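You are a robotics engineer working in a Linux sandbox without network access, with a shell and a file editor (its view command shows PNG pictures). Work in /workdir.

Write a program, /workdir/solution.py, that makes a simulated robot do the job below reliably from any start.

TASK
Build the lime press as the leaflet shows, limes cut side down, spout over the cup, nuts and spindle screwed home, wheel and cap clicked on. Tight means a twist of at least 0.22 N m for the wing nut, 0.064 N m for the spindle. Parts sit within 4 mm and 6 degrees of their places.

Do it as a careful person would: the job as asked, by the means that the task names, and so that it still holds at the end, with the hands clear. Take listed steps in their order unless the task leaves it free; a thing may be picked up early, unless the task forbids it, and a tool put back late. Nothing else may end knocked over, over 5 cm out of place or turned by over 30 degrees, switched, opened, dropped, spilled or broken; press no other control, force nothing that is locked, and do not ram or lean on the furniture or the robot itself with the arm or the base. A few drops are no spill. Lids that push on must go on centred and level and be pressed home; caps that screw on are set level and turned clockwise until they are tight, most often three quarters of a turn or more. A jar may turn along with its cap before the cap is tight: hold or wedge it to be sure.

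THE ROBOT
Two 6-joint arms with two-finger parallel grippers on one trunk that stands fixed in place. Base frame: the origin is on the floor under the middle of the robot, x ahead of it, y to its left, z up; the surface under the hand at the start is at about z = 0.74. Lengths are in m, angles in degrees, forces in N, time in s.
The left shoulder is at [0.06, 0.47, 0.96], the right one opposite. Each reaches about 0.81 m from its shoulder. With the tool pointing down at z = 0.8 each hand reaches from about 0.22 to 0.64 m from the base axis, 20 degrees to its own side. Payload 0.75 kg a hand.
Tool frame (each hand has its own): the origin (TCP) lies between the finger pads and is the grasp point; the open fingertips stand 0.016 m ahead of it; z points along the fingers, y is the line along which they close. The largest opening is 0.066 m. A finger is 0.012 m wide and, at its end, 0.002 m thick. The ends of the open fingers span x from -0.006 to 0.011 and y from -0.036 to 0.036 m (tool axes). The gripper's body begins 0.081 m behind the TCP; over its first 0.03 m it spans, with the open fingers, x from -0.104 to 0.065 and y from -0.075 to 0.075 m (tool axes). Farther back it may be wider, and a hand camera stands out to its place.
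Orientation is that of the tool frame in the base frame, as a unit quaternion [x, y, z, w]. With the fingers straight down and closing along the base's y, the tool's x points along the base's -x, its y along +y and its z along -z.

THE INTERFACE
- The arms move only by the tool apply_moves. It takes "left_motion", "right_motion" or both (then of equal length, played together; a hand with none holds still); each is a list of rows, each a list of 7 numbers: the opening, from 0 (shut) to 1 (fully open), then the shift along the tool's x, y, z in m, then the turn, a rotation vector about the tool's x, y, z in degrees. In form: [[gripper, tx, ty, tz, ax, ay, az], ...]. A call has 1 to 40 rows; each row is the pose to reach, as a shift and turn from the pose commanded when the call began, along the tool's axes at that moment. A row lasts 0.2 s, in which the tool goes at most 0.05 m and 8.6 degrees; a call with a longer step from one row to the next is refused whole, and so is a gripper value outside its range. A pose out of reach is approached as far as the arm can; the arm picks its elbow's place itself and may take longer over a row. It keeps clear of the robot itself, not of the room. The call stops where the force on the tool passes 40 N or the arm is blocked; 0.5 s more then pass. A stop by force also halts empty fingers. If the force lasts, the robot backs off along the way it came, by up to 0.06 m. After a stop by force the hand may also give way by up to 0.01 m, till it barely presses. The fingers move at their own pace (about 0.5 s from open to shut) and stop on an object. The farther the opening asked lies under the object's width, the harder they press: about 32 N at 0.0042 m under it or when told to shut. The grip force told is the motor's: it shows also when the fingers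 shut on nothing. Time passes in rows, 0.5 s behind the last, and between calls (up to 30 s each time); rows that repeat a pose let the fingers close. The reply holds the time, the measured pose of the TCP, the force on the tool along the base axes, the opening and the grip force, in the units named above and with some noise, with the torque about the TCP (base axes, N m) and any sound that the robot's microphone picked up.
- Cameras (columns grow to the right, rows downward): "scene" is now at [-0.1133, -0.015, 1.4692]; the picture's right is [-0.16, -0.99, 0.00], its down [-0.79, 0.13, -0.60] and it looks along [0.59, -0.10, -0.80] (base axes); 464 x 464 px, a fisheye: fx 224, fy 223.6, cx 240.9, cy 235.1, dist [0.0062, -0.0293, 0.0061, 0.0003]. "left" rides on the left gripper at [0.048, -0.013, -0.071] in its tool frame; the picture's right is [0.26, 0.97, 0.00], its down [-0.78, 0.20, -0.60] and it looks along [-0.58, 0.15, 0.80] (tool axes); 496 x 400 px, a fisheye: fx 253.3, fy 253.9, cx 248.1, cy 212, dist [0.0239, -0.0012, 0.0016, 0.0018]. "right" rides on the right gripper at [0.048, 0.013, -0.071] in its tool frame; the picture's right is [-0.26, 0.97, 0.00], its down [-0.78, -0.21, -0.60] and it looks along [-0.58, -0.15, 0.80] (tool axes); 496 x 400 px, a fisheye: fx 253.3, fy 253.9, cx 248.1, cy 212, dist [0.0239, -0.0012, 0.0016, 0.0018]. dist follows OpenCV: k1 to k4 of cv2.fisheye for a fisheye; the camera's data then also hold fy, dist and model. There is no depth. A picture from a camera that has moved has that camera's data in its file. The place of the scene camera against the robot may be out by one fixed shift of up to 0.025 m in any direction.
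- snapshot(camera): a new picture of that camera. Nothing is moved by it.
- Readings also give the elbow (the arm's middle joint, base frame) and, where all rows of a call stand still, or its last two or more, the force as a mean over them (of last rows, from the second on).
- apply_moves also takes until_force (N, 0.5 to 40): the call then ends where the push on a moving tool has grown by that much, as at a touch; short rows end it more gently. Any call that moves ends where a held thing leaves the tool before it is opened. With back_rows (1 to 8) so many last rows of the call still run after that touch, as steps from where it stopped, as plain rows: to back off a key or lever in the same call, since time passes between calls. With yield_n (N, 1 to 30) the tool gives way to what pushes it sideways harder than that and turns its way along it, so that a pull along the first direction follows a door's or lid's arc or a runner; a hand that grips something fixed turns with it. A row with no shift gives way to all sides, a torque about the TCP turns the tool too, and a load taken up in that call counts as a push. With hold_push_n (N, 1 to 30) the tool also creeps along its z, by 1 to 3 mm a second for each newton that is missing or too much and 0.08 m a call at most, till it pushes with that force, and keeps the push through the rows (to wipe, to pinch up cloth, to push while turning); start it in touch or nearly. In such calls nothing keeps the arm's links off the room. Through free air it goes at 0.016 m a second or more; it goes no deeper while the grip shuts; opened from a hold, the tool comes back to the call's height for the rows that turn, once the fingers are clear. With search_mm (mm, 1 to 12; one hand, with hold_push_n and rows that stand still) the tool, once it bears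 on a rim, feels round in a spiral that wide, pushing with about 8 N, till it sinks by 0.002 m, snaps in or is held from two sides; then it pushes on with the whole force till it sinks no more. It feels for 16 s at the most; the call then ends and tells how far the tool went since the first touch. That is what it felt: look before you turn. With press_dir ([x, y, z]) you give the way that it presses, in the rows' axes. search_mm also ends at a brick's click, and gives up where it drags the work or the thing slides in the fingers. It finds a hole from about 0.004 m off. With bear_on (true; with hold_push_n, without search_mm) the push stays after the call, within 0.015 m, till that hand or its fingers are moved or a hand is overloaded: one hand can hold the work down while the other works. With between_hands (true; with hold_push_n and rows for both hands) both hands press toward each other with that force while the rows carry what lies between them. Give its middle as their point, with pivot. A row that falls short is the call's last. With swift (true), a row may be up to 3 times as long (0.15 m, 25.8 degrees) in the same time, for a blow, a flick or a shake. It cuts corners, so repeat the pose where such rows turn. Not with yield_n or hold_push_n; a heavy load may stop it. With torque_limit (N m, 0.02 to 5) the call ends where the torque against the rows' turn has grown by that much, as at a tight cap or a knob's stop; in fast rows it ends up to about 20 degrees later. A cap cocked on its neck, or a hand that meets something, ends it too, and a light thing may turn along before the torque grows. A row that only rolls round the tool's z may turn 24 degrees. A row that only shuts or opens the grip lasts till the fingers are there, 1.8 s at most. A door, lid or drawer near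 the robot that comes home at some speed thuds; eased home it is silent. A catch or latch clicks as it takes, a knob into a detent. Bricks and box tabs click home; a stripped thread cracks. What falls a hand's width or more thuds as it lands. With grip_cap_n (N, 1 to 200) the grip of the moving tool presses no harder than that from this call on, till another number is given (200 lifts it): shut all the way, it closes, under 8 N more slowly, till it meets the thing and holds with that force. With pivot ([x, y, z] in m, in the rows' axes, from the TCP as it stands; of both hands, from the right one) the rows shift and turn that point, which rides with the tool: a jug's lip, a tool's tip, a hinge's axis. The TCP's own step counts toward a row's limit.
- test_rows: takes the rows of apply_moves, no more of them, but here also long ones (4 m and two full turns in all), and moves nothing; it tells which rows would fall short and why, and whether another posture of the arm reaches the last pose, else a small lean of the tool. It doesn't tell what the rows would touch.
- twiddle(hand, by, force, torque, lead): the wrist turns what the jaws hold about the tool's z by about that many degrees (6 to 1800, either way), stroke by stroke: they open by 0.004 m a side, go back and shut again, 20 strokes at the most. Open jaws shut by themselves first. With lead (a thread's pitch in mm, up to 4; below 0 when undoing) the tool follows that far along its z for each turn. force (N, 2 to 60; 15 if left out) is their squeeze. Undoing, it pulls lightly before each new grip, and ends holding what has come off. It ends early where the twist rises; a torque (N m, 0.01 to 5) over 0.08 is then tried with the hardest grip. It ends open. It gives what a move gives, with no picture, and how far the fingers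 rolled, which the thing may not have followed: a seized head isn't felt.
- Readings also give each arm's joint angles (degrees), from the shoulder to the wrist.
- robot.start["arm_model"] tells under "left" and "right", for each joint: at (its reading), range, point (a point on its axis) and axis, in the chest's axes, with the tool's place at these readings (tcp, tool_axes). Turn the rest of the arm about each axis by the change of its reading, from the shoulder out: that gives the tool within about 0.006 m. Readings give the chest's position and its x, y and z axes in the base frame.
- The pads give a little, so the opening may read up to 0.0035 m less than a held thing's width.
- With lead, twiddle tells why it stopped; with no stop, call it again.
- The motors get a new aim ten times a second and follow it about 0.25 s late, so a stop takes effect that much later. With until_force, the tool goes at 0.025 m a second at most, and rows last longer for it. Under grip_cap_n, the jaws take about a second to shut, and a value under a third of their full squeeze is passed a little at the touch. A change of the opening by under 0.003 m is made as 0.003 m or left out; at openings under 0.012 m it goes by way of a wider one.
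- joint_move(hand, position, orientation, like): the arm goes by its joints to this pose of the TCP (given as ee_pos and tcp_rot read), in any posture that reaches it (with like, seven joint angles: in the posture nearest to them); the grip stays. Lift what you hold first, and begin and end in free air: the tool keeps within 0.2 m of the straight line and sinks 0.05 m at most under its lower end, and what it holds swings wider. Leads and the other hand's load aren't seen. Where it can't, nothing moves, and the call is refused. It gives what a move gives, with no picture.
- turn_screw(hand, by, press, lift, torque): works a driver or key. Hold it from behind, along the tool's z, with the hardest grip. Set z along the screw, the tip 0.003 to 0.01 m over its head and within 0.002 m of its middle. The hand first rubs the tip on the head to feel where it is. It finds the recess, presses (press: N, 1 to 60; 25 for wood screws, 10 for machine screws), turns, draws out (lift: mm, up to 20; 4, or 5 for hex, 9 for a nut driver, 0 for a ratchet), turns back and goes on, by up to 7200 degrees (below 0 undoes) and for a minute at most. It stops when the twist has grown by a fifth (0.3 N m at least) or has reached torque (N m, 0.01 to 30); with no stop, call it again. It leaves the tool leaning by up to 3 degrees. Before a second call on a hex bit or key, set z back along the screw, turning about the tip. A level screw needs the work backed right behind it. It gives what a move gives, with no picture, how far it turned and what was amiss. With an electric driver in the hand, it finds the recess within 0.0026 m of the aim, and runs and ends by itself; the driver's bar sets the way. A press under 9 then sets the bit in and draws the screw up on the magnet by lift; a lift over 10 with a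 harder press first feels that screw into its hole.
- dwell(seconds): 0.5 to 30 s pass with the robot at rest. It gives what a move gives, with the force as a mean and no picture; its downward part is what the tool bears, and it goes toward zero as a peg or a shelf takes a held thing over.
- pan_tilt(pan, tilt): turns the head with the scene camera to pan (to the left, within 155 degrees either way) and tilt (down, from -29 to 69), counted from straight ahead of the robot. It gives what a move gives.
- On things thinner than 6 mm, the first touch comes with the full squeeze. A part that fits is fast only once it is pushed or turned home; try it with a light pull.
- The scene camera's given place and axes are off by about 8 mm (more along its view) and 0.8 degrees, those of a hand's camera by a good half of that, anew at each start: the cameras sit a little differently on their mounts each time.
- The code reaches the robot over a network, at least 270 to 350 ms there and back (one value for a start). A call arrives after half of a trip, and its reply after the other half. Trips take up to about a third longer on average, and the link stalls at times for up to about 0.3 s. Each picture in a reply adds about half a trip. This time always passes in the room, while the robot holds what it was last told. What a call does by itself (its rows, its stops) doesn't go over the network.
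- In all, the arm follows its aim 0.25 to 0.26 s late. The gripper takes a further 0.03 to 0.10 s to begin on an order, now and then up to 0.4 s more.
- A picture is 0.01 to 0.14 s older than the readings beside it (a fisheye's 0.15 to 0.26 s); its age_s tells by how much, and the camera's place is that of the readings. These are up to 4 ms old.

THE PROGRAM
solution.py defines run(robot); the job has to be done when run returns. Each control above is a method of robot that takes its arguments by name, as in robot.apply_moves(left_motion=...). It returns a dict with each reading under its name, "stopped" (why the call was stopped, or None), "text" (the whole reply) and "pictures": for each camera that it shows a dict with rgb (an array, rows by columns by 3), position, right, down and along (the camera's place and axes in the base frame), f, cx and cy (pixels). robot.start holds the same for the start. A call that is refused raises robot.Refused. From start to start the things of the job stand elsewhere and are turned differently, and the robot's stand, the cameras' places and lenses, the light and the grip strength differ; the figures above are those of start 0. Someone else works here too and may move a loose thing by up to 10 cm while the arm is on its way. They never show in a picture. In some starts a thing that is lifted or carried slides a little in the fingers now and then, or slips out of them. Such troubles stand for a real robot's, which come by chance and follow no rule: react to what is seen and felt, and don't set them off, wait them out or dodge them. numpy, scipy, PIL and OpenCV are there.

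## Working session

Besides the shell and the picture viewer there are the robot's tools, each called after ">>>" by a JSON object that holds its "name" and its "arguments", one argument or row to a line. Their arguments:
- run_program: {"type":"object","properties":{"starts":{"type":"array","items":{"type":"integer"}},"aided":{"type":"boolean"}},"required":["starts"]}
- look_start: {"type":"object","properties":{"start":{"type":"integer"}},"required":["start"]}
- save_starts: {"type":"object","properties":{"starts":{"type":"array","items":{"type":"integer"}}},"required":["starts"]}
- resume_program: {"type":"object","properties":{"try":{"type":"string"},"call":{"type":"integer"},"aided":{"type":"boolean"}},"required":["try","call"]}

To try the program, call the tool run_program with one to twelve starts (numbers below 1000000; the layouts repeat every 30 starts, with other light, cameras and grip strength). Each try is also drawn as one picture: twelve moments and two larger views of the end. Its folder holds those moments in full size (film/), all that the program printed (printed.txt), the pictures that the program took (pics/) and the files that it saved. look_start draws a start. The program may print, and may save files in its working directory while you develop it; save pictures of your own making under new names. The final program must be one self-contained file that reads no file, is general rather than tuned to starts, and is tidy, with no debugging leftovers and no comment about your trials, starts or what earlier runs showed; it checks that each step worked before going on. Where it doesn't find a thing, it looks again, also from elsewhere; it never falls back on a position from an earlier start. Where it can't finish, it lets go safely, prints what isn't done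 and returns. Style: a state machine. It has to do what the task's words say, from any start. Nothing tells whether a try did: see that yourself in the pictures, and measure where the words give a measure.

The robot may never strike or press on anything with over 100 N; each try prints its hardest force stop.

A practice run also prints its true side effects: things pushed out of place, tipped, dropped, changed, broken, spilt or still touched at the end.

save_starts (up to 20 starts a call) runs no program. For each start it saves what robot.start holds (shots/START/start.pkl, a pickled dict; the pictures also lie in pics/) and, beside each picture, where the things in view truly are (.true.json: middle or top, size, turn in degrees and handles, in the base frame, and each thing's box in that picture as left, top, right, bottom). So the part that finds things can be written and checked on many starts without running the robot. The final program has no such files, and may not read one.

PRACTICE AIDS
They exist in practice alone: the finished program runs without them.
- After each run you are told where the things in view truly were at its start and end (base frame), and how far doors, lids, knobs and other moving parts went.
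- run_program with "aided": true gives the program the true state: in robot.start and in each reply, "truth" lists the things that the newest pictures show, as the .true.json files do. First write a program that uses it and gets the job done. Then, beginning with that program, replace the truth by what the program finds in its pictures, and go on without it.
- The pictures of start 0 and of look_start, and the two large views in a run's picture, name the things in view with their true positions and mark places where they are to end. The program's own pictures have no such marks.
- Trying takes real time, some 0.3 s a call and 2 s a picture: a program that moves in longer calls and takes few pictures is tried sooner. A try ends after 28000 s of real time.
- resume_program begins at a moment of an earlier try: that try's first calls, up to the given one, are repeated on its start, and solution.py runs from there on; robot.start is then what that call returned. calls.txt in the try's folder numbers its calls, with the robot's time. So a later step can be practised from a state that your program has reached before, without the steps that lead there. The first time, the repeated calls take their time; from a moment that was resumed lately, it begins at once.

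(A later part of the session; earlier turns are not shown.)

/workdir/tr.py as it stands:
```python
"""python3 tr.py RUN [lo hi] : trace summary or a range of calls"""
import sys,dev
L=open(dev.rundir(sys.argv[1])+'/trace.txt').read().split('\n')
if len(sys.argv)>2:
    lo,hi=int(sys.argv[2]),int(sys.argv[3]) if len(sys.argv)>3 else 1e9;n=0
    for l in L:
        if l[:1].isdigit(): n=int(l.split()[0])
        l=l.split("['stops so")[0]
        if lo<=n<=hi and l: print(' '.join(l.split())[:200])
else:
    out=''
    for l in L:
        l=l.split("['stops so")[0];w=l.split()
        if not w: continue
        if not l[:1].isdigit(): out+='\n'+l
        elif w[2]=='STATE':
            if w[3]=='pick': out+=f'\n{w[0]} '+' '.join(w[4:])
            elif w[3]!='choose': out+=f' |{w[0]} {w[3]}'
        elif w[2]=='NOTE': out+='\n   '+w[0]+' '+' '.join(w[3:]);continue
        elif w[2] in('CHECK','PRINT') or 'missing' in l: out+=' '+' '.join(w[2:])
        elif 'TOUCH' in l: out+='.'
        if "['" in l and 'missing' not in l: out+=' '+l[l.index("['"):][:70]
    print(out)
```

```bash
cd /workdir && cat src/60_plan.py
```

```text
# ---------------------------------------------------------------- keeping clear

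def skin(sections, spacing):
    """Points (m) on a solid given in mm by its cross-sections: z, least and most x, least and most y."""
    sections, points = np.array(sections, float), []
    for z in np.linspace(sections[0, 0], sections[-1, 0], int(np.ptp(sections[:, 0]) / spacing) + 2):
        x0, x1, y0, y1 = (np.interp(-z, -sections[:, 0], column) for column in sections[:, 1:].T)
        xs, ys = (np.linspace(low, high, int((high - low) / 9) + 2) for low, high in ((x0, x1), (y0, y1)))
        points += [(x, y, z) for x in xs for y in ys if z == sections[0, 0] or x in (x0, x1) or y in (y0, y1)]
    return np.array(points) * MM


FINGER = skin([(16, -1.3, 9, 0, 2.3), (-36, -21, 23, 5, 25), (-50, -26, 28, 6, 26), (-70, -23, 23, 6, 26)], 6)
GRIPPER = np.concatenate([skin(sections, 12) for sections in (
    [(-70, -26, 26, -80, 80), (-104, -26, 26, -80, 80)], [(-68, 30, 62, -27, 27), (-82, 30, 70, -27, 27)],
    [(-84, -100, -30, -27, 27), (-101, -112, -30, -27, 27), (-135, -116, -30, -27, 27)],
    [(-128, -38, 38, -38, 38), (-210, -38, 38, -38, 38)])])
MARGINS = np.array([0, 2, 4, 7, 11, 18])
TALLEST_LOOSE = 0.045
MAP_CORNER, MAP_SIZE = np.array([0, -0.85]), (960, 1800)


def hand_points(opening):
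    finger = FINGER + [0, opening / 2, 0]
    return np.concatenate([finger, finger * [1, -1, 1], GRIPPER])


def map_cells(points):
    return tuple(np.clip((points[..., k] - MAP_CORNER[k]) / MM + 0.5, 0, MAP_SIZE[k] - 1).astype(np.int32)
                 for k in range(2))


def height_map(things):
    """The height of the things over the table in cells of a millimetre, in steps of a tenth."""
    heights = np.zeros(MAP_SIZE, np.int16)
    for thing in things:
        points = np.concatenate([thing.points, carry(thing.frame, thing.kind.edge_points)])
        own, cells = np.zeros_like(heights), map_cells(points)
        np.maximum.at(own, cells, ((points[:, 2] - TABLE) / MM * 10).astype(np.int16))
        window = tuple(slice(max(cell.min() - 35, 0), cell.max() + 35) for cell in cells)
        kernel = np.ones((int(3 * thing.kind.spacing / MM) | 1,) * 2, np.uint8)
        heights[window] = np.maximum(heights[window], cv2.morphologyEx(own[window], cv2.MORPH_CLOSE, kernel))
    return heights


def widened(image, by):
    return cv2.dilate(image, cv2.getStructuringElement(cv2.MORPH_ELLIPSE, (2 * by + 1, 2 * by + 1)))


class Terrain:
    """What stands on the table, what is planned to, and the robot's trunk, as height maps widened by margins."""

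    def __init__(self, things, arms, planned=()):
        heights = height_map(things)
        if planned:
            heights = np.maximum(heights, widened(height_map(planned), 8))
        heights[:175] = np.maximum(heights[:175], 1050)
        for arm in arms:
            cv2.circle(heights, tuple(int(cell) for cell in map_cells(arm.shoulder)[::-1]), 110, 2700, -1)
        self.maps = [heights]
        for step in np.diff(MARGINS):
            self.maps.append(widened(self.maps[-1], int(step)))

    def gaps(self, points, level=0):
        """How high points are over what lies under them."""
        return points[..., 2] - TABLE - self.maps[level][map_cells(points)] * (MM / 10)

    def room(self, arm, q, points):
        """The widest margin (mm) that points riding on the tool have in each posture, or -1."""
        elbow, wrist, _, tools = chain(arm.shoulder, q)
        along, across = np.array(list(itertools.product(np.linspace(0, 0.6, 8), (-0.025, 0, 0.025)))).T[..., None]
        sideways = unit(np.cross(elbow - wrist, Z))
        forearm = wrist[:, None] + along * (elbow - wrist)[:, None] + across * sideways[:, None] - 0.05 * Z
        room = np.full(len(q), -1)
        for first in range(0, len(q), 1000):
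            left = np.arange(first, min(first + 1000, len(q)))
            left = left[self.gaps(forearm[left], -1).min(1) > 0]
            placed = carry(tools[left].astype(np.float32), points).astype(np.float32)
            for level, margin in enumerate(MARGINS):
                clear = self.gaps(placed, level).min(1, initial=1) > -1.2 * MM
                left, placed = left[clear], placed[clear]
                room[left] = margin
        return room


def raised(arm, q, height):
    """The posture with the tool at a height, drawn toward the shoulder as far as the reach demands."""
    tool = arm.tool_at(q)
    tool[2, 3] = max(height, tool[2, 3])
    wrist = tool[:3, 3] - HAND * tool[:3, 2] - arm.shoulder
    most = np.sqrt(max(max(WRIST_REACH, length(chain(arm.shoulder, q)[1] - arm.shoulder)) ** 2 - wrist[2] ** 2, 0))
    tool[:2, 3] -= unit(wrist[:2]) * max(length(wrist[:2]) - most, 0)
    up = arm.solve(tool)
    up[5] = q[5] + wrap(up[5] - q[5])
    return np.clip(up, np.minimum(JOINT_LOW, q), np.maximum(JOINT_HIGH, q))


def joint_line(arm, start, end, step=0.028):
    """Postures between two, the first left out."""
    tools = arm.tool_at(np.linspace(start, end, 9))
    way = length(np.diff(tools[:, :3, 3], axis=0)).sum()
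    spin = length(rotation_vector(np.swapaxes(tools[:-1, :3, :3], 1, 2) @ tools[1:, :3, :3])).sum()
    return np.linspace(start, end, int(max(way / step, spin / (7 * DEG))) + 2)[1:]


def route(arm, start, goal, terrain, points):
    """Postures that take points riding on the tool up, over whatever is in the way, and down to a goal."""
    heights = [arm.tool_at(q)[2, 3] for q in (start, goal)]
    for level in max(heights) + np.array([0, 0.025, 0.05, 0.08, 0.11, 0.15, 0.19, 0.24, 0.3]):
        up, down = ([raised(arm, q, z) for z in np.linspace(low, level, int((level - low) / 0.025) + 2)]
                    for q, low in zip((start, goal), heights))
        if np.isnan([up[-1], down[-1]]).any():
            break
        across = joint_line(arm, up[-1], down[-1], 0.015)
        swept_points = carry(arm.tool_at(across), points)
        lowest = terrain.gaps(swept_points, -1).min()
        if len(across) > 5:
            lowest = min(lowest, swept_points[..., 2].min() - TABLE - TALLEST_LOOSE)
        if lowest > 14 * MM and terrain.room(arm, np.array([*up[3:], *across, *down[1:]]), points).min() >= 0:
            rise, fall = (leg[1:] if level > low + 2 * MM else [] for leg, low in zip((up, down), heights))
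            return np.array([*rise, *rise[-1:], *joint_line(arm, up[-1], down[-1]), *fall[::-1], goal])
    raise Failed(f"the {arm.side} arm has no free way")


# ---------------------------------------------------------------- planning transfers

FINGER_GAP, TIGHT_GAP, RELEASE_GAP = 7 * MM, 3.5 * MM, 2 * MM
BRUSHING = np.array([2, 4, 6]) * MM


def opening_for(grasp, gap=FINGER_GAP):
    return min(grasp.width + 2 * gap, FULL_OPENING)


def posture_cost(arm, tools, rise):
    """How awkward it is for an arm to come down by a height onto tool poses; it shuns those where it was blocked."""
    q, above_q = arm.solve(tools), arm.solve(shifted(tools, rise * Z))
    margin = np.minimum(joint_margin(q), joint_margin(above_q)) / DEG
    lean = angle_between(tools[..., :3, 2], -Z) / DEG
    cost = (np.maximum(20 - margin, 0) / 10) ** 2 + (lean / 40) ** 2 + (q[..., 3] / 1.5) ** 2 + (q[..., 5] / 4) ** 2
    for snag in arm.snags:
        near = np.maximum(1 - length(tools[..., :3, 3] - snag[:3, 3]) / 0.15, 0)
        cost = cost + near * (4 + 6 * np.maximum(1 - angle_between(tools[..., :3, 2], snag[:3, 2]) / (35 * DEG), 0))
    return q, np.where(margin > 2, cost, np.inf)


def grasp_costs(arm, name, frames, terrain, gap=TIGHT_GAP, rise=0.04, along=np.zeros(3)):
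    """For each frame of a part and each grasp, the least cost over the part's symmetries, and that symmetry.
    Fingers that close along a given direction cost less."""
    grasps = GRASPS[name]
    tools = frames[:, None, None] @ symmetries(name)[:, None] @ np.array([grasp.tool for grasp in grasps])
    costs = np.full(tools.shape[:3], np.inf)
    slant = np.abs(tools[..., 2, 1])
    usable = (tools[..., 2, 2] < -0.45) & (slant < np.where(np.arange(len(frames)) == 0, 0.75, 0.1)[:, None, None])
    for index, grasp in enumerate(grasps):
        chosen = usable[:, :, index]
        q, cost = posture_cost(arm, tools[:, :, index][chosen], rise)
        able = np.isfinite(cost)
        room = terrain.room(arm, q[able], hand_points(opening_for(grasp, gap)))
        cost[able] += np.where(room < 0, np.inf, 16 / (room + 2.0))
        costs[:, :, index][chosen] = cost + grasp.cost + (slant[:, :, index][chosen] / 0.3) ** 2
    costs -= 15 * (tools[..., :3, 1] @ along) ** 2
    return costs.min(1), costs.argmin(1)


def within_reach(name, frames, arms, terrain):
    """For each frame of a part, whether an arm can take it from there."""
    return np.any([np.isfinite(grasp_costs(arm, name, frames, terrain)[0]).any(1) for arm in arms], 0)


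def can_take(thing, arms, terrain):
    return within_reach(thing.name, thing.frame[None], arms, terrain)[0]


def terrain_in_turn(name, site, things, arms):
    """The fixtures, and the press on a site as far as it is built when the last part of a name has its turn."""
    press = [Thing("base", site)]
    last = max(index for index, seat in enumerate(SEATS) if seat.name == name)
    press += [Thing(seat.name, seat.on(press[0])) for seat in SEATS[:last]]
    return Terrain([thing for thing in things if thing.name in FIXTURES], arms, press)


def staging_frames(thing, arms, taken, area):
    """Ways to put a thing down for a while: where both arms reach, near the building arm, and near the thing."""
    kind, taken = thing.kind, taken.copy()
    (x0, x1), (y0, y1) = map_cells(area)
    taken[:x0] = taken[x1:] = taken[:, :y0] = taken[:, y1:] = True
    free = cv2.distanceTransform((~taken).astype(np.uint8), cv2.DIST_L2, 3) * MM
    spots = np.array(list(itertools.product(*[np.arange(low, high, 0.02) for low, high in area.T])))
    shapes = []
    for rest in kind.rests[thing.name == "spindle":]:
        sweep = 2 * np.pi / (len(symmetries(thing.name)) if rest[2, 2] > 0.99 else 1)
        shapes += [kind.resting(turn(Z, yaw) @ rest, np.zeros(2))
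                   for yaw in np.arange(0, sweep - DEG, min(sweep / 12, 30 * DEG) if sweep > 1 else 1)]
    shapes, shifts = np.array(shapes), np.column_stack([spots, np.zeros(len(spots))])
    outlines = carry(shapes, kind.points[::len(kind.points) // 120 + 1])
    spare = np.array([free[map_cells(outline + shifts[:, None])].min(1) for outline in outlines])
    roomiest = np.where(spare.max(0) > 0.013, np.minimum(spare.max(0), 0.04), -np.inf)
    reach = np.array([length(spots - arm.shoulder[:2]) for arm in arms])
    away, chosen = length(spots - thing.middle[:2]), set()
    for rank, count in ((reach.max(0), 7), (np.abs(reach[0] - 0.42) + 0.3 * away, 4),
                        (away + np.maximum(reach.min(0) - 0.5, 0), 3)):
        rank = rank - 1.5 * roomiest
        for _ in range(count):
            chosen.add(index := rank.argmin())
            rank[length(spots - spots[index]) < 0.03] += 1
    frames = [shifted(shape, shifts[index]) for index in chosen for shape in shapes[spare[:, index] > 0.013]]
    return np.array(frames).reshape(-1, 4, 4)


@dataclass
class Transfer:
    """One arm takes a thing by a grasp and puts it down; the turns pick among the thing's symmetries."""
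    arm: Arm
    thing: Thing
    seat: Seat = None
    grasp: Grasp = None
    start_turn: np.ndarray = field(default_factory=pose)
    end_turn: np.ndarray = field(default_factory=pose)
    goal: np.ndarray = None


def plan_transfer(thing, seat, base, arms, terrain, staging, mishaps, at_once=True):
    """The first of the cheapest transfers that bring a thing to its seat, by way of staging frames if need be.
    Where nothing else will do, the back of a finger may brush what stands beside the thing."""
    name, grasps, turns = thing.name, GRASPS[thing.name], symmetries(thing.name)
    frames = np.concatenate([thing.frame[None], staging])
    seating = np.array([grasp.seating for grasp in grasps])
    goal = seat.on(base)
    last, last_turn = grasp_costs(arms[0], name, shifted(goal, Z * seat.release * MM)[None], terrain, RELEASE_GAP,
                                  (25 + seat.entry - seat.release) * MM)
    last = last[0] + seating if at_once else seating
    costs, best_turns = zip(*[grasp_costs(arm, name, frames, terrain) for arm in arms])
    for arm, cost, best_turn in zip(arms, costs, best_turns):
        for overlap in BRUSHING:
            shut = np.isinf(cost[0])
            brushing, brushing_turn = grasp_costs(arm, name, frames[:1], terrain, TIGHT_GAP - overlap)
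            cost[0, shut], best_turn[0, shut] = brushing[0, shut] + 20 + 3 * overlap / MM, brushing_turn[0, shut]
        cost += [3 * mishaps[arm, grasp] for grasp in grasps]
    direct = costs[0] + last
    remaining = direct.min(1)
    moves = np.array([(cost[:, None] + cost).min(-1) for cost in costs]) + 5
    moves += 2 * length(frames[:, None, :3, 3] - frames[:, :3, 3])
    moves[:, :, 0] = np.inf
    for _ in range(2):
        remaining = np.minimum(remaining, (moves + remaining).min((0, 2)))
    first = moves[:, 0] + remaining
    if at_once and direct[0].min() <= first.min() and np.isfinite(direct[0].min()):
        g = direct[0].argmin()
        return Transfer(arms[0], thing, seat, grasps[g], turns[best_turns[0][0, g]], turns[last_turn[0, g]])
    if not np.isfinite(first.min()):
        raise Lost(thing, "can't be brought to its place as it seems to lie")
    a, f = np.unravel_index(first.argmin(), first.shape)
    g = (costs[a][0] + costs[a][f]).argmin()
    start_turn, goal = turns[best_turns[a][0, g]], frames[f] @ turns[best_turns[a][f, g]]
    return Transfer(arms[a], thing, None, grasps[g], start_turn, goal=goal)


def plan_put_down(transfer, terrain, frames):
    """The transfer that sets a thing, held as it is, on the handiest of some frames."""
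    arm, name = transfer.arm, transfer.thing.name
    costs, turns = (table[:, GRASPS[name].index(transfer.grasp)] for table in grasp_costs(arm, name, frames, terrain))
    best = (costs + 10 * length(frames[:, :3, 3] - arm.tool[:3, 3])).argmin()
    if not np.isfinite(costs[best]):
        raise Failed(f"there is no place to put the {name} down")
    return replace(transfer, seat=None, goal=frames[best] @ symmetries(name)[turns[best]])


# ---------------------------------------------------------------- planning where the base stands

ROD_HOLD = 168


def base_awkwardness(frames, arm):
    """How far the building arm is from easy reach of a base; infinite where it can't work on it."""
    spots = carry(frames, np.array([(0, 0, 0), (0, -POST_SPAN, 0), (0, POST_SPAN, 0), (CUP_AHEAD, 0, 0)]) * MM)
    reach = length(spots[..., :2] - arm.shoulder[:2])
    spare = np.minimum(np.array([0.515, 0.53, 0.53, 0.57]) - reach, reach - 0.27).min(-1)
    return np.where(spare > 0, (np.maximum(0.05 - spare, 0) / 0.02) ** 2, np.inf)


def slide(start, end, count=12):
    """Frames of the base on its way over the table."""
    share = np.linspace(0, 1, count)
    spin = wrap(bearing(end[:3, 0]) - bearing(start[:3, 0]))
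    return pose(start[:3, 3] + share[:, None] * (end - start)[:3, 3], turn(Z, share * spin) @ start[:3, :3])


def swept(frames, points):
    """Which points the base's plate passes over on its way, with a margin that grows along it."""
    corners = np.array(rounded(BASE_OUTLINE, 25))[::3] * MM
    normals = unit(np.roll(corners, -1, 0) - corners)[:, ::-1] * [1, -1]
    inside = np.zeros(len(points), bool)
    for back, margin in zip(inverse(frames), np.linspace(4 * MM, 18 * MM, len(frames))):
        inside |= (carry(back, points)[:, :2] @ normals.T - (corners * normals).sum(1)).max(1) < margin
    return inside


def swept_cells(frames):
    cells = np.argwhere(np.ones((MAP_SIZE[0] // 4, MAP_SIZE[1] // 4))) * 4 * MM + MAP_CORNER + 2 * MM
    inside = swept(frames, np.column_stack([cells, np.full(len(cells), TABLE)]))
    return np.kron(inside.reshape(MAP_SIZE[0] // 4, -1), np.ones((4, 4), bool))


def rod_holds(frames, arms, terrain):
    """The cost, and for each arm the tool's pose in the base's frame, of the best two-handed hold along a way."""
    options = []
    for arm in arms:
        holds = np.array([pose((0, y * MM, 0)) @ grasp.tool for y in POSTS
                          for grasp in pinches((0, 0, ROD_HOLD), 7.6, 8, (35, 45, 55), yaws=range(0, 360, 15))])
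        q, cost = posture_cost(arm, frames[::len(frames) // 4, None] @ holds, 0.045)
        cost = cost.max(0)
        for index in np.flatnonzero(np.isfinite(cost)):
            if terrain.room(arm, q[:, index], hand_points(0.03)).min() < MARGINS[-2]:
                cost[index] = np.inf
        options.append([(cost[index], holds[index]) for index in np.argsort(cost)[:12] if np.isfinite(cost[index])])
    hand = hand_points(0.03)[::6]
    for (a, first), (b, second) in sorted(itertools.product(*options), key=lambda pair: pair[0][0] + pair[1][0]):
        if length(carry(first, hand)[:, None] - carry(second, hand)).min() > 0.035:
            return a + b, (first, second)
    return np.inf, None


def plan_drag(base, things, arms, area):
    """Frames that take the base to where the left arm can build on it, with the least to clear out of the way."""
    grid = np.array(list(itertools.product(np.arange(0.28, 0.6, 0.015), np.arange(0, 0.4, 0.015),
                                           np.arange(-90, 91, 10) * DEG)))
    ends = pose(np.column_stack([grid[:, :2], np.full(len(grid), base.frame[2, 3])]),
                turn(Z, grid[:, 2]) @ base.frame[:3, :3])
    rods = carry(ends, np.array([(0, y, 0) for y in POSTS]) * MM)
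    stretch = np.maximum(length(rods[..., :2] - arms[1].shoulder[:2]).min(1) - 0.67, 0)
    crowding = np.maximum(0.115 - rods[..., 1].min(1), 0)
    cost = (base_awkwardness(ends, arms[0]) + (stretch / 0.025) ** 2 + (crowding / 0.025) ** 2
            + 12 * length(grid[:, :2] - base.frame[:2, 3]) + 1.5 * grid[:, 2] ** 2)
    cost[carry(ends, base.kind.corners[::9])[..., 0].min(1) < area[0, 0] - 0.005] = np.inf
    others = [thing for thing in things if thing is not base]
    outlines = [thing.points[::len(thing.points) // 150 + 1] for thing in others]
    owners = np.repeat(np.arange(len(others)), [len(outline) for outline in outlines])
    tolls = np.array([np.inf if thing.name in FIXTURES else 2 for thing in others])
    tried = [index for index in np.argsort(cost)[:500] if np.isfinite(cost[index])]
    for index in tried:
        cost[index] += tolls[np.unique(owners[swept(slide(base.frame, ends[index]), np.concatenate(outlines))])].sum()
    fixtures = [thing for thing in others if thing.name in FIXTURES]
    terrain, before = Terrain(fixtures, arms), Terrain([base, *fixtures], arms)
    shut_in = [thing for thing in others
               if thing not in fixtures and not can_take(thing, arms, before) and can_take(thing, arms, terrain)]
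    for index in sorted(tried, key=lambda index: cost[index])[:40]:
        frames, after = slide(base.frame, ends[index]), Terrain(fixtures, arms, [Thing("base", ends[index])])
        if np.isfinite(cost[index]) and all(can_take(thing, arms, after) for thing in shut_in):
            if rod_holds(frames, arms, terrain)[0] < 9:
                return frames
    raise Failed("there is no way to bring the base within reach")
```

```bash
cd /workdir && cat src/70_cell.py; python3 tr.py 044.79
```

```text
# ---------------------------------------------------------------- the work cell: moving and looking

SIGHT = unit(np.array([-0.3, 0, 0.95]))
SEEN = 0.2


def levelled(thing):
    """A thing's frame, turned about its middle into the nearest way to rest unless it is far from any."""
    ups = (np.array(thing.kind.rests)[:, 2] @ symmetries(thing.name)[:, :3, :3]).reshape(-1, 3) @ thing.frame[:3, :3].T
    up = ups[ups[:, 2].argmax()]
    if angle_between(up, Z) > 26 * DEG:
        return thing.frame
    return pose(thing.middle, swing(up, Z) @ thing.frame[:3, :3]) @ pose(-thing.kind.middle)


def settle(thing, others):
    """Levels a thing that seems a little tilted, and raises it if it seems sunk into what it lies on."""
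    thing.frame = levelled(thing)
    thing.frame = shifted(thing.frame, np.clip(support_under(thing, others) - thing.points[:, 2].min(), 0, 0.008) * Z)


def rocks(thing):
    """Whether a thing is a nut on its side, which may have rolled onto either wing."""
    return thing.name == "nut" and abs(thing.frame[2, 2]) < 0.5


def neighbours(thing, others):
    return [other for other in others if other is not thing
            and length(other.middle - thing.middle) < 0.08 + thing.kind.radius + other.kind.radius]


def refit(thing, views, others, *spreads, resting=False):
    """Fits a thing anew to close views and gives the score. Of several spreads, a wider one has to fit clearly
    better; the first may take a thing to rest level. A round thing keeps its turn about its axis."""
    near = neighbours(thing, others)
    if thing.name == "lime":
        spreads = [spread * [1, 1, 1, 0.02, 0.02, 0.02] for spread in spreads]
    trials = [(thing.frame, spread, 0.025 * index) for index, spread in enumerate(spreads)]
    if resting:
        rolls = (0, -19, 19) if rocks(thing) else (0, 25, 50) if thing.name == "nut" else (0,)
        trials[:1] = [(levelled(thing) @ pose(axes=turn(Z, roll * DEG)), spreads[0], 0) for roll in rolls]
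    fits = [fit_pose(thing.kind, start, views, spread, near) for start, spread, _ in trials]
    frame, score = fits[np.argmax([fit[1] - trial[2] for fit, trial in zip(fits, trials)])]
    if len(symmetries(thing.name)) > 2:
        frame[:3, :3] = swung(thing.frame[:3, :3], frame[:3, 2])
    thing.frame = frame
    return score


def fit_press(press, views, loose, spread):
    """The frame and score of the base, the first of the press's things. The others, which have some play, only
    serve to find it and to tell a true fit from a chance one."""
    base, whole, fine = press[0], Group(press), freedom(1.2, 1, 0.2, 0.3)
    trials = [(base.kind, base.frame, np.minimum(spread, freedom(2.5, 2, 0.4, 0.5)), loose + press[1:]),
              (whole, levelled(base), spread, loose)]
    if len(press) == 1:
        trials.append((whole, base.frame, freedom(20, 3, 0.7, 8), loose))
    starts = [fit_pose(shape, frame, views, room, blockers)[0] for shape, frame, room, blockers in trials]
    fits = [fit_pose(base.kind, start, views, fine, loose + whole.placed(start)[1:], ()) for start in starts]
    return max(fits, key=lambda fit: fit[1] + fit_pose(whole, fit[0], views, fine, loose, ())[1])


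class Cell:
    """The arms and what is known of the things on the table."""

    def __init__(self, robot):
        self.robot = robot
        self.arms = [Arm(robot, "left"), Arm(robot, "right")]
        self.things, self.area = [], WORK_AREA.copy()
        self.held, self.in_hand, self.gripped = None, None, None

    def named(self, name):
        return [thing for thing in self.things if thing.name == name]

    @property
    def base(self):
        return self.named("base")[0]

    def besides(self, *things):
        return [thing for thing in self.things if thing not in things]

    def terrain(self, *without):
        return Terrain(self.besides(self.held, *without), self.arms)

    def move(self, arm, path, rest=1, free=True):
        """Follows postures; a stop, an emptied hand or a touch in what should be free air is trouble."""
        width = arm.opening
        stopped = arm.follow(path, rest, free)
        if self.held and arm.grip == 0:
            self.held.frame = arm.tool @ self.in_hand
            if arm.opening < max(width - 6 * MM, 0.8 * MM):
                dropped, self.held = self.held, None
                raise Lost(dropped, "has slipped out of the fingers")
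        if stopped:
            raise Blocked(arm, f"was stopped: {stopped}")
        if free and arm.force[2] > 1.6 * BEARING and (arm.tool - arm.tool_at(path[-1]))[2, 3] > 2 * MM:
            raise Blocked(arm)

    def go(self, arm, tool, step=0.015, rest=2, level_first=False):
        self.move(arm, arm.line(arm.tool, tool, step, level_first), rest=rest)
        if rest and length((arm.tool - tool)[:3, 3]) > 13 * MM:
            raise Blocked(arm)

    def ease(self, arm, tool, heights, within, step=0.002, up=Z):
        """Comes down through heights (mm) over a pose in small steps, each of which corrects the one before."""
        for height in heights:
            goal = shifted(tool, height * MM * up)
            self.go(arm, goal, step, rest=1)
        for _ in range(4):
            if length((arm.tool - goal)[:2, 3]) < within or arm.force[2] > BEARING:
                break
            self.go(arm, goal, step, rest=1)

    def touch(self, arm, tool, step=0.002, rest=2):
        """Moves toward a pose that something may be in the way of."""
        self.move(arm, arm.line(arm.intended, tool, step), rest=rest, free=False)

    def work_down(self, arm, tool):
        """Lowers the held thing to a pose; where it catches on the way, it is circled there under a light push."""
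        self.touch(arm, tool, 0.005)
        for radius in (2 * MM, 3.5 * MM):
            height, share = (arm.tool - tool)[2, 3], np.linspace(0, 1, 25)
            if height > 7 * MM:
                circling = turn(Z, 6 * np.pi * share) @ (radius * X) + np.outer(height + (1 - 6 * share) * MM, Z)
                self.move(arm, arm.solve(shifted(tool, circling)), free=False)
                self.touch(arm, tool, 0.005)

    def bear_down(self, arm, most, force=BEARING, step=2.5 * MM):
        """Lowers the hand in steps until it presses with a force, has sunk so far, or something has snapped on."""
        top = arm.tool
        for depth in np.arange(step, most + force / STIFFNESS, step):
            if arm.force[2] > force or arm.snapped or (top - arm.tool)[2, 3] > most:
                break
            self.touch(arm, shifted(top, -depth * Z), step / 2, rest=1)

    def lift(self, arm, least, step=0.01, rest=0):
        """Draws the hand up until it and its load are above whatever lies under them."""
        gap = self.terrain().gaps(carry(arm.tool, self.load(arm)), 1).min()
        low, rise = arm.tool[2, 3], np.clip(0.008 - gap, least, 0.11)
        heights = np.linspace(low, low + rise, int(rise / step) + 2)[1:]
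        self.move(arm, [raised(arm, arm.q, height) for height in heights], rest=rest)

    def load(self, arm):
        """Points of the hand and of what it holds, in the tool frame."""
        points = hand_points(arm.opening)
        if self.held and arm.grip == 0:
            surface = self.held.kind.points
            points = np.concatenate([points, carry(self.in_hand, surface[::len(surface) // 300 + 1])])
        return points

    @staticmethod
    def regain_aim(arm):
        """Makes the aim of an arm that was stopped known again, a little higher up."""
        if arm.adrift:
            arm.jump(raised(arm, arm.q, arm.tool[2, 3] + 0.008))

    def travel(self, arm, tool, alone=True):
        """Takes an arm to a tool pose over everything in the way, the other arm being parked first."""
        if alone:
            self.park(self.arms[arm is self.arms[0]])
        self.regain_aim(arm)
        self.move(arm, route(arm, arm.q, arm.solve(tool), self.terrain(), self.load(arm)), rest=3)

    def park(self, arm):
        if length(arm.tool[:3, 3] - parking(arm)[:3, 3]) > 0.03:
            self.travel(arm, parking(arm), alone=False)

    def beside(self, arm, tool, rise, aloft=0):
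        """A pose above a tool pose and to one side, for a second angle of view, with a free way across; where the
        arm can, it is higher by so much again."""
        sides = np.array([(0, 0.03, 0), (0, -0.03, 0), (0.025, 0, 0), (-0.025, 0, 0), (0, 0, 0)]) @ tool[:3, :3].T
        terrain, points, options = self.terrain(), np.concatenate([self.load(arm), hand_points(0)]), []
        for side, extra in itertools.product(sides * [1, 1, 0], (0, 0.02, 0.045, 0.08)):
            tools = shifted(tool, np.outer((1, 0.5, 0), side) + (rise + extra) * Z)
            q, cost = posture_cost(arm, tools, 0)
            if np.isfinite(cost).all():
                cramped = 40 / (terrain.room(arm, q, points).min() + 1.001)
                options.append((cost[0] + cramped + 100 * abs(extra - aloft) + 130 * (0.03 - length(side)), tools[0]))
        return min(options, key=lambda option: option[0], default=(0, tool))[1]

    def look_at(self, point, distance, count=2, avoid=()):
        """Pictures of a point, from directions that differ from each other and from those to avoid."""
        axes = pointing_down(np.arange(0, 360, 20)[:, None] * DEG, np.array([-20, -5, 10, 25, 40]) * DEG)
        axes, terrain, options = axes.reshape(-1, 3, 3), self.terrain(), []
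        hand = hand_points(FULL_OPENING) + 8 * MM * Z
        for arm, farther in itertools.product(self.arms, (0, 0.05, 0.1)):
            tools = pose(point - axes @ (SIGHT * (distance + farther) + arm.mount[:3, 3]), axes)
            q, cost = posture_cost(arm, tools, 0)
            able = np.flatnonzero(np.isfinite(cost))
            for index in able[terrain.room(arm, q[able], hand) == MARGINS[-1]]:
                line = point + np.linspace(0.015, distance + farther, 60)[:, None] * -(axes[index] @ SIGHT)
                options.append((cost[index] + 30 * farther + 4 * (terrain.gaps(line).min() < 0), arm, tools[index]))
        views, rays = [], list(avoid)
        while options and len(views) < count:
            _, arm, tool = min(options, key=lambda option: option[0] + sum(
                8 * max(1 - angle_between(option[2][:3, :3] @ SIGHT, ray) / (40 * DEG), 0) for ray in rays))
            options = [option for option in options if option[1] is arm]
            arm.grip = 1.0
            self.travel(arm, tool)
            views.append(arm.look())
            rays.append(tool[:3, :3] @ SIGHT)
        return views

    def inspect(self, thing):
        """Finds from near by how a thing lies that is about at its known place, and gives the fit's score."""
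        views = self.look_at(thing.middle, 0.13 + thing.kind.radius)
        if views:
            thing.score = judge(thing, views, self.things)
        if views and thing.score < SURE and thing.kind.small:
            thing.score = explore(thing, views, self.things)
        return thing.score

    def sight_spout(self, pan):
        """Finds from some way off how the pan lies and where its spout points."""
        views = self.look_at(carry(pan.frame, np.array([0.085, 0, 0.026])), 0.2)
        if refit(pan, views, self.things, freedom(4, 1.5, 0.5, 3), freedom(8, 6, 5, 3), resting=True) > SEEN:
            aim_spout(pan, views)
        if refit(pan, views, self.things, freedom(1.5, 1, 0.5, 3)) < SEEN:
            raise Lost(pan)
        return views

    def track_press(self, views, spread):
        """Fits the base anew and takes what is built on it along; a held part may hide too much of it for that."""
        base, built = self.base, [thing for thing in self.things if thing.seat]
        frame, score = fit_press([base, *built], views, neighbours(base, self.besides(self.held, *built)), spread)
        if score > SEEN:
            for thing in built:
                thing.frame = frame @ inverse(base.frame) @ thing.frame
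            base.frame = frame
        elif not built and not self.held:
            raise Lost(base)

    def look_past_held(self, arm):
        """A picture, by which it is fitted how the held thing lies in the hand."""
        thing, view = self.held, arm.look()
        thing.frame = view.tool @ self.gripped
        axes, lever = view.tool[:3, :3], thing.middle - carry(view.tool, np.array([PAD_MIDDLE, 0, 10]) * MM)
        about_pads = np.block([[axes, np.cross(axes.T, lever).T], [0 * axes, axes]]) * np.repeat([MM, DEG], 3)
        spreads = about_pads * (2.5, 1.2, 1.5, 2, 3, 2.5), about_pads * (7, 2, 7, 6, 20, 8)
        thing.score = refit(thing, [view], [], *spreads)
        if thing.score > SEEN:
            self.in_hand = inverse(view.tool) @ thing.frame
            slide = self.in_hand @ inverse(self.gripped)
            if length(slide[:3, 3]) > 3.5 * MM or length(rotation_vector(slide[:3, :3])) > 5 * DEG:
                self.gripped = self.in_hand
        thing.frame = view.tool @ self.in_hand
        view.load = [Thing(thing.name, thing.frame)]
        return view


def parking(arm):
    return pose((0.3, 0.4 * arm.sign, 1.03), pointing_down())


def move_both(arms, paths):
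    """Takes both arms along tool poses together."""
    rows = {}
    for arm, tools in zip(arms, paths):
        aims = arm.aims_for(arm.solve(np.array([*tools, tools[-1], tools[-1]])))
        rows[f"{arm.side}_motion"] = arm.rows(arm.tool_at(arm.aim), arm.tool_at(np.array(aims)))
        arm.aim = aims[-1]
    reply = arms[0].robot.apply_moves(**rows)
    for arm in arms:
        arm.take_reading(reply)
        if reply["stopped"]:
            arm.lose_aim()
    return reply["stopped"]
 |0 survey |38 locate [('rack', np.float64(0.33)), ('spindle', np.float64(0.31))] missing [] |38 drag
56 left cup seat w50 lean0. |65 insert. |75 check CHECK cup [0.2 0. 0.4] [ 0.5 -1. 0. ] True
79 left strainer seat w55 lean0. |88 insert.. |99 check CHECK strainer [ 1.2 -0.1 -0. ] [-0. 0.1 0. ] True
107 left pan seat w3 lean0. |116 insert.. |129 check CHECK pan [ 0.3 -0.1 0.2] [-0.1 0.1 -0.6] True
133 left ring seat w4 lean0. |142 insert.. |153 check CHECK ring [0.2 0.2 0.2] [ 0. -0. -0.] True
157 left sieve seat w11 lean0. |166 insert.. |177 check CHECK sieve [ 0. -0.5 -0.5] [0.1 0.2 0. ] True |181 check CHECK pan [ 0.2 -0. 0.4] [-0. -0. -0.5] True |185 centre
189 left lime seat w44 lean25. |198 insert.. |210 check CHECK lime [-0.3 -0. -0.1] [0. 0.1 0. ] True
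214 right lime stage w44 lean12. |224 put_down.
231 left lime seat w44 lean25. |241 insert.. |252 check CHECK lime [-0.3 -0.1 -0. ] [-0. -0.2 0. ] True
256 right lime stage w44 lean0. |266 put_down.
273 left lime seat w44 lean25. |284 insert.. |295 check CHECK lime [-0.7 0.6 0.1] [-0.1 -0. 0. ] True
299 left plate seat w23 lean0. |309 insert... |328 check CHECK plate [0.7 0.4 1. ] [-0. -0.1 -0. ] True |332 check CHECK pan [0.1 0. 0.3] [-0. 0. -0.5] True |336 centre
341 right sleeve stage w18 lean46. |350 put_down.
357 left sleeve seat w18 lean0. |367 insert.. |382 check CHECK sleeve [-0.9 -0.4 -0.1] [ 0.1 -0. 0. ] True
386 right sleeve stage w18 lean0. |396 put_down.
403 left sleeve seat w18 lean0. |413 insert.. |424 check CHECK sleeve [-0.1 -0.5 -0.1] [ 0.1 -0. 0. ] True
428 right crossbar stage w30 lean0. |438 put_down.
445 left crossbar seat w30 lean0. |455 insert ['stopped in row 6 (left hand): the held thing left the tool; the comm PRINT insert: the crossbar has slipped out of the fingers |456 recover |458 check CHECK pan [ 0.2 -0.2 0.5] [-0. 0. -0.5] True |463 search |468 locate [('rack', np.float64(0.33)), ('spindle', np.float64(0.31))] missing []
468 left crossbar seat w30 lean10. |478 insert.. |489 check CHECK crossbar [ 0.4 -0.2 -0.2] [-0.1 0. -0.3] True
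493 right washer stage w21 lean0. |504 put_down.
511 left washer seat w21 lean0. |521 insert.. |532 check CHECK washer [-0. 0.4 0. ] [-0. -0. 0.] True
536 right washer stage w21 lean0. |546 put_down.
553 left washer seat w21 lean0. |563 insert.. |574 check CHECK washer [-0.3 0.2 -0.2] [0. 0. 0.] True
578 right nut stage w39 lean46 PRINT pick: the right hand was stopped: out of reach |582 recover |583 review
592 right nut stage w39 lean40 PRINT pick: the right hand was stopped: out of reach |596 recover |597 review
602 right nut stage w39 lean46 PRINT pick: the right hand was stopped: out of reach |605 recover |606 review
621 right nut stage w39 lean46. PRINT pick: the right hand doesn't get round the nut |630 recover |631 review
645 right nut stage w34 lean66. |654 put_down.
661 right nut stage w39 lean55. |670 put_down.
677 left nut seat w17 lean0. |687 insert... |701 screw |746 check CHECK nut [-0.1 0.5 -0. ] [ -0.1 0. -22. ] True
751 right nut stage w39 lean55. |761 put_down.
768 left nut seat w17 lean0. |779 insert.. |792 screw |844 check CHECK nut [-0. -0.5 0. ] [ 0. -0.1 -8.6] True |849 centre
853 right spindle stage w9 lean55. |863 put_down.
870 left spindle seat w28 lean40. |880 insert. |888 regrip. PRINT regrip: the spindle isn't gripped |898 recover |900 search |904 locate [('rack', np.float64(0.33))] missing ['spindle'] |908 search |917 locate [('rack', np.float64(0.33))] missing ['spindle'] |921 search |948 locate [('rack', np.float64(0.33))] missing ['spindle'] |948 search |976 locate [('rack', np.float64(0.33))] missing ['spindle'] |976 search |1004 locate [('rack', np.float64(0.33))] missing ['spindle'] |1009 finish |1010 report PRINT not done: spindle, wheel, cap PRINT clock 2565.0 calls 1010 cpu 319 real 2014 MB 346
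```

```bash
cd /workdir && python3 tr.py 044.79 870 904 | cut -c1-260; ls runs/044_start79/pics | awk -F_ '$1>=868 && $1<=904' | grep png | tr '\n' ' '
```

```text
870 2092s/1762 fit spindle [870] 0.23 [-0.4 2.8 0.7] [-0.5 -0.1 -0.7] 0.1s
870 2092s/1762 STATE choose
870 2092s/1765 STATE pick left spindle seat w28 lean40
871 2102s/1767 r 27 [ 300. -400. 1030.] err [-1.2 0.4 -3. ] [-0. -0.6 -0. ] F [5.9 2.5 1.5] op16.2
872 2109s/1769 l 29 [339.3 -41.8 804.5] err [ 2.8 0.1 -1.6] [0.1 0.2 0.1] F [-2. 4.7 3.1] op66.0
873 2109s/1770 fit spindle [873] 0.26 [-2.1 1.1 3. ] [ 0.3 -0. 0.3] 0.1s
874 2112s/1770 l 4 [342.3 -10.9 789.5] err [-1.4 -0.9 0.3] [ 0.1 -0.1 -0.4] F [-0.9 1.4 3. ] op42.0
875 2112s/1771 fit spindle [873, 875] 0.34 [ 0.6 -0.6 -0.4] [-0.1 4.4 -0. ] 0.1s
876 2114s/1772 l 2 [342.2 -11.1 785.6] err [2.6 1.4 2.7] [-0.3 0. 0.3] F [ 0. 0. -4.7] op42.0
877 2116s/1772 l 5 [342.2 -11.1 764.7] err [0.4 0.8 0. ] [-0.3 0.1 0.2] F [-3.6 9.1 3.8] op42.0
878 2118s/1773 l 2 TOUCH [342.2 -11.1 760.7] err [-0.1 0.7 -0.8] [-0.3 0.1 0.1] F [-2. 8.1 4.2] op42.0
879 2119s/1773 l open 0.0 -> 26.8 sq29 moved [ 0.2 -1.1 0.3]
880 2121s/1774 l 4 [341.8 -11.5 786. ] err [3. 0.6 2.9] [-0.1 0.2 0.3] F [ 3.3 -11.4 -7.6] op26.8
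880 2121s/1774 STATE insert left spindle seat w28 lean40
881 2129s/1778 l 31 [ 385. 172.9 1006.2] err [-1.7 0.6 0.7] [-0.1 -0. 0.1] F [ 5.9 -9.3 0. ] op26.8
882 2129s/1779 fit HELD spindle [882] 0.33 [1. 0.5 0.4] [-1.4 3.3 -1.2] 0.1s
882 2129s/1780 fit base [882] 0.47 [ 0.3 -0.5 0. ] [ 0.1 0.2 -0. ] 0.3s
882 2129s/1780 fit crossbar [882] 0.50 [-0.3 0.1 -0.2] [ 0.1 -0. -0.1] 0.1s
883 2132s/1781 l 7 [410.2 156.7 987.5] err [ 0.4 -0.3 1. ] [-0. -0.2 0.1] F [ 0.7 -2.4 2.3] op26.8
884 2132s/1782 fit HELD spindle [884] 0.36 [0.3 0.8 0.7] [-1.3 2.6 -1.1] 0.1s
884 2132s/1783 fit base [882, 884] 0.53 [ 0.3 -0.1 0.1] [-0. -0.1 0. ] 0.6s
884 2132s/1783 fit crossbar [882, 884] 0.55 [-0.2 0. -0.1] [ 0. -0. -0.] 0.1s
885 2135s/1784 l 2 [410.2 157.3 984.6] err [-1.4 -0.1 -0.4] [-0.1 0. -0.1] F [ 0.7 -2.2 1.6] op26.8
886 2137s/1784 l 2 [410.2 157.3 981.6] err [-0.7 0.4 0.2] [-0.1 0. -0.1] F [ 0.5 -1.4 2.5] op26.8
887 2139s/1786 l 4 TOUCH [410.2 157.3 973.1] err [ 1.2 0.5 -2.4] [-0.4 0.5 0.1] F [ 2.5 -5.1 9.4] op26.8
888 2139s/1787 fit HELD spindle [888] 0.38 [0.3 0.8 0.7] [-1.6 2.5 -1.3] 0.1s
888 2139s/1787 STATE regrip left spindle seat w28 lean40
889 2141s/1788 l open 42.0 -> 41.8 sq0 moved [-1.4 -0.2 2.3]
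890 2143s/1789 l 5 [ 410.3 156.9 1018.1] err [0.6 0.1 0.9] [ 0. 0.1 -0.1] F [-0.2 -0.3 -3.9] op41.8
891 2151s/1791 l 31 [ 394.9 184.7 1047.5] err [ 0.1 0.5 -0.7] [-0. -0. 0.4] F [ 9.1 -6.7 3.9] op65.8
892 2151s/1792 fit spindle [892] 0.25 [5.4 1.1 1.1] [ 3.9 3.1 -0. ] 0.1s
893 2154s/1793 l 5 [ 411.6 156.4 1032.5] err [ 2.2 0.4 -4.6] [ 0.7 0.2 -0. ] F [ 7.2 -6.1 2.6] op41.8
894 2154s/1794 fit spindle [892, 894] 0.20 [ 1.3 -3.8 -0.6] [-3.9 -3. 0. ] 0.2s
895 2156s/1794 l 3 [ 412.9 156.6 1028.1] err [-0.7 -0.7 -0.6] [ 0.2 0. -0.1] F [ 1.3 -0.9 4.1] op41.8
896 2159s/1795 l 10 [412.9 156.6 989.1] err [ 0.3 0.4 -0.4] [ 0.1 -0.2 0.4] F [ 1.3 -1.1 4.2] op41.8
897 2161s/1796 l 3 TOUCH [412.9 156.6 985.1] err [ 0.6 -0.2 0.8] [ 0. -0. 0.2] F [ 1.5 -2.2 3.8] op41.8
898 2162s/1796 l open 0.0 -> 0.0 sq23 moved [-0.2 0.2 0.4]
898 2162s/1796 PRINT regrip: the spindle isn't gripped
898 2162s/1796 STATE recover left spindle seat w28 lean0
899 2164s/1796 l open 7.0 -> 6.0 sq0 moved [ 0.2 -0. 1.4]
900 2166s/1797 l 4 [ 412.5 156.1 1012.5] err [0.2 0.3 1.9] [-0.3 0. 0.1] F [-0.1 -0.6 -5.3] op6.0
900 2166s/1797 STATE choose
900 2166s/1797 STATE search
901 2169s/1798 l 11 [ 413.5 168.6 1053.4] err [-0.3 0.3 1.6] [-0. 0.2 0. ] F [-8.7 6.5 -5.7] op66.0
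903 2174s/1800 l 14 [ 418.9 190.5 1049.2] err [0.1 0.5 0.3] [ 0.1 0. -0.2] F [ 8.9 -7. 3.4] op66.0
904 2174s/1801 STATE locate
875_left.png 884_left.png 893_left.png 900_left.png 
```

```bash
cd /workdir && cat mont.py | head -40; python3 mont.py 044.79 882,884,888,892,894,902,904 4 0.9
```

```text
import sys,glob,cv2,numpy as np
from dev import snaps
def mont(items,out,cols=3,s=1.25,box=None):
    ims=[]
    for lab,f in items:
        im=cv2.imread(f) if isinstance(f,str) else f
        if isinstance(f,str) and 'scene' not in f and '/pics/' in f: im=im[::-1,::-1]
        if box: im=im[box[1]:box[3],box[0]:box[2]]
        im=cv2.resize(im,None,fx=s,fy=s,interpolation=cv2.INTER_CUBIC)
        cv2.putText(im,str(lab),(5,20),0,0.6,(0,0,255),2);ims.append(im)
    H=max(i.shape[0] for i in ims);W=max(i.shape[1] for i in ims)
    ims=[np.pad(i,((0,H-i.shape[0]),(0,W-i.shape[1]),(0,0))) for i in ims]
    cols=min(cols,len(ims))
    while len(ims)%cols: ims.append(ims[0]*0)
    cv2.imwrite(out,np.vstack([np.hstack(ims[i:i+cols]) for i in range(0,len(ims),cols)]))
if __name__=='__main__':
    # run ids cols scale [box]
    a=sys.argv;S=snaps(a[1]);it=[]
    for n in a[2].split(','):
        lo,hi=(int(n.split('-')[0]),int(n.split('-')[-1]))
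        it+=[(s['n'],s['file']) for s in S if lo<=s['n']<=hi]
    mont(it,'tmp/a.png',int(a[3]),float(a[4]),box=tuple(map(int,a[5].split(','))) if len(a)>5 else None)
```

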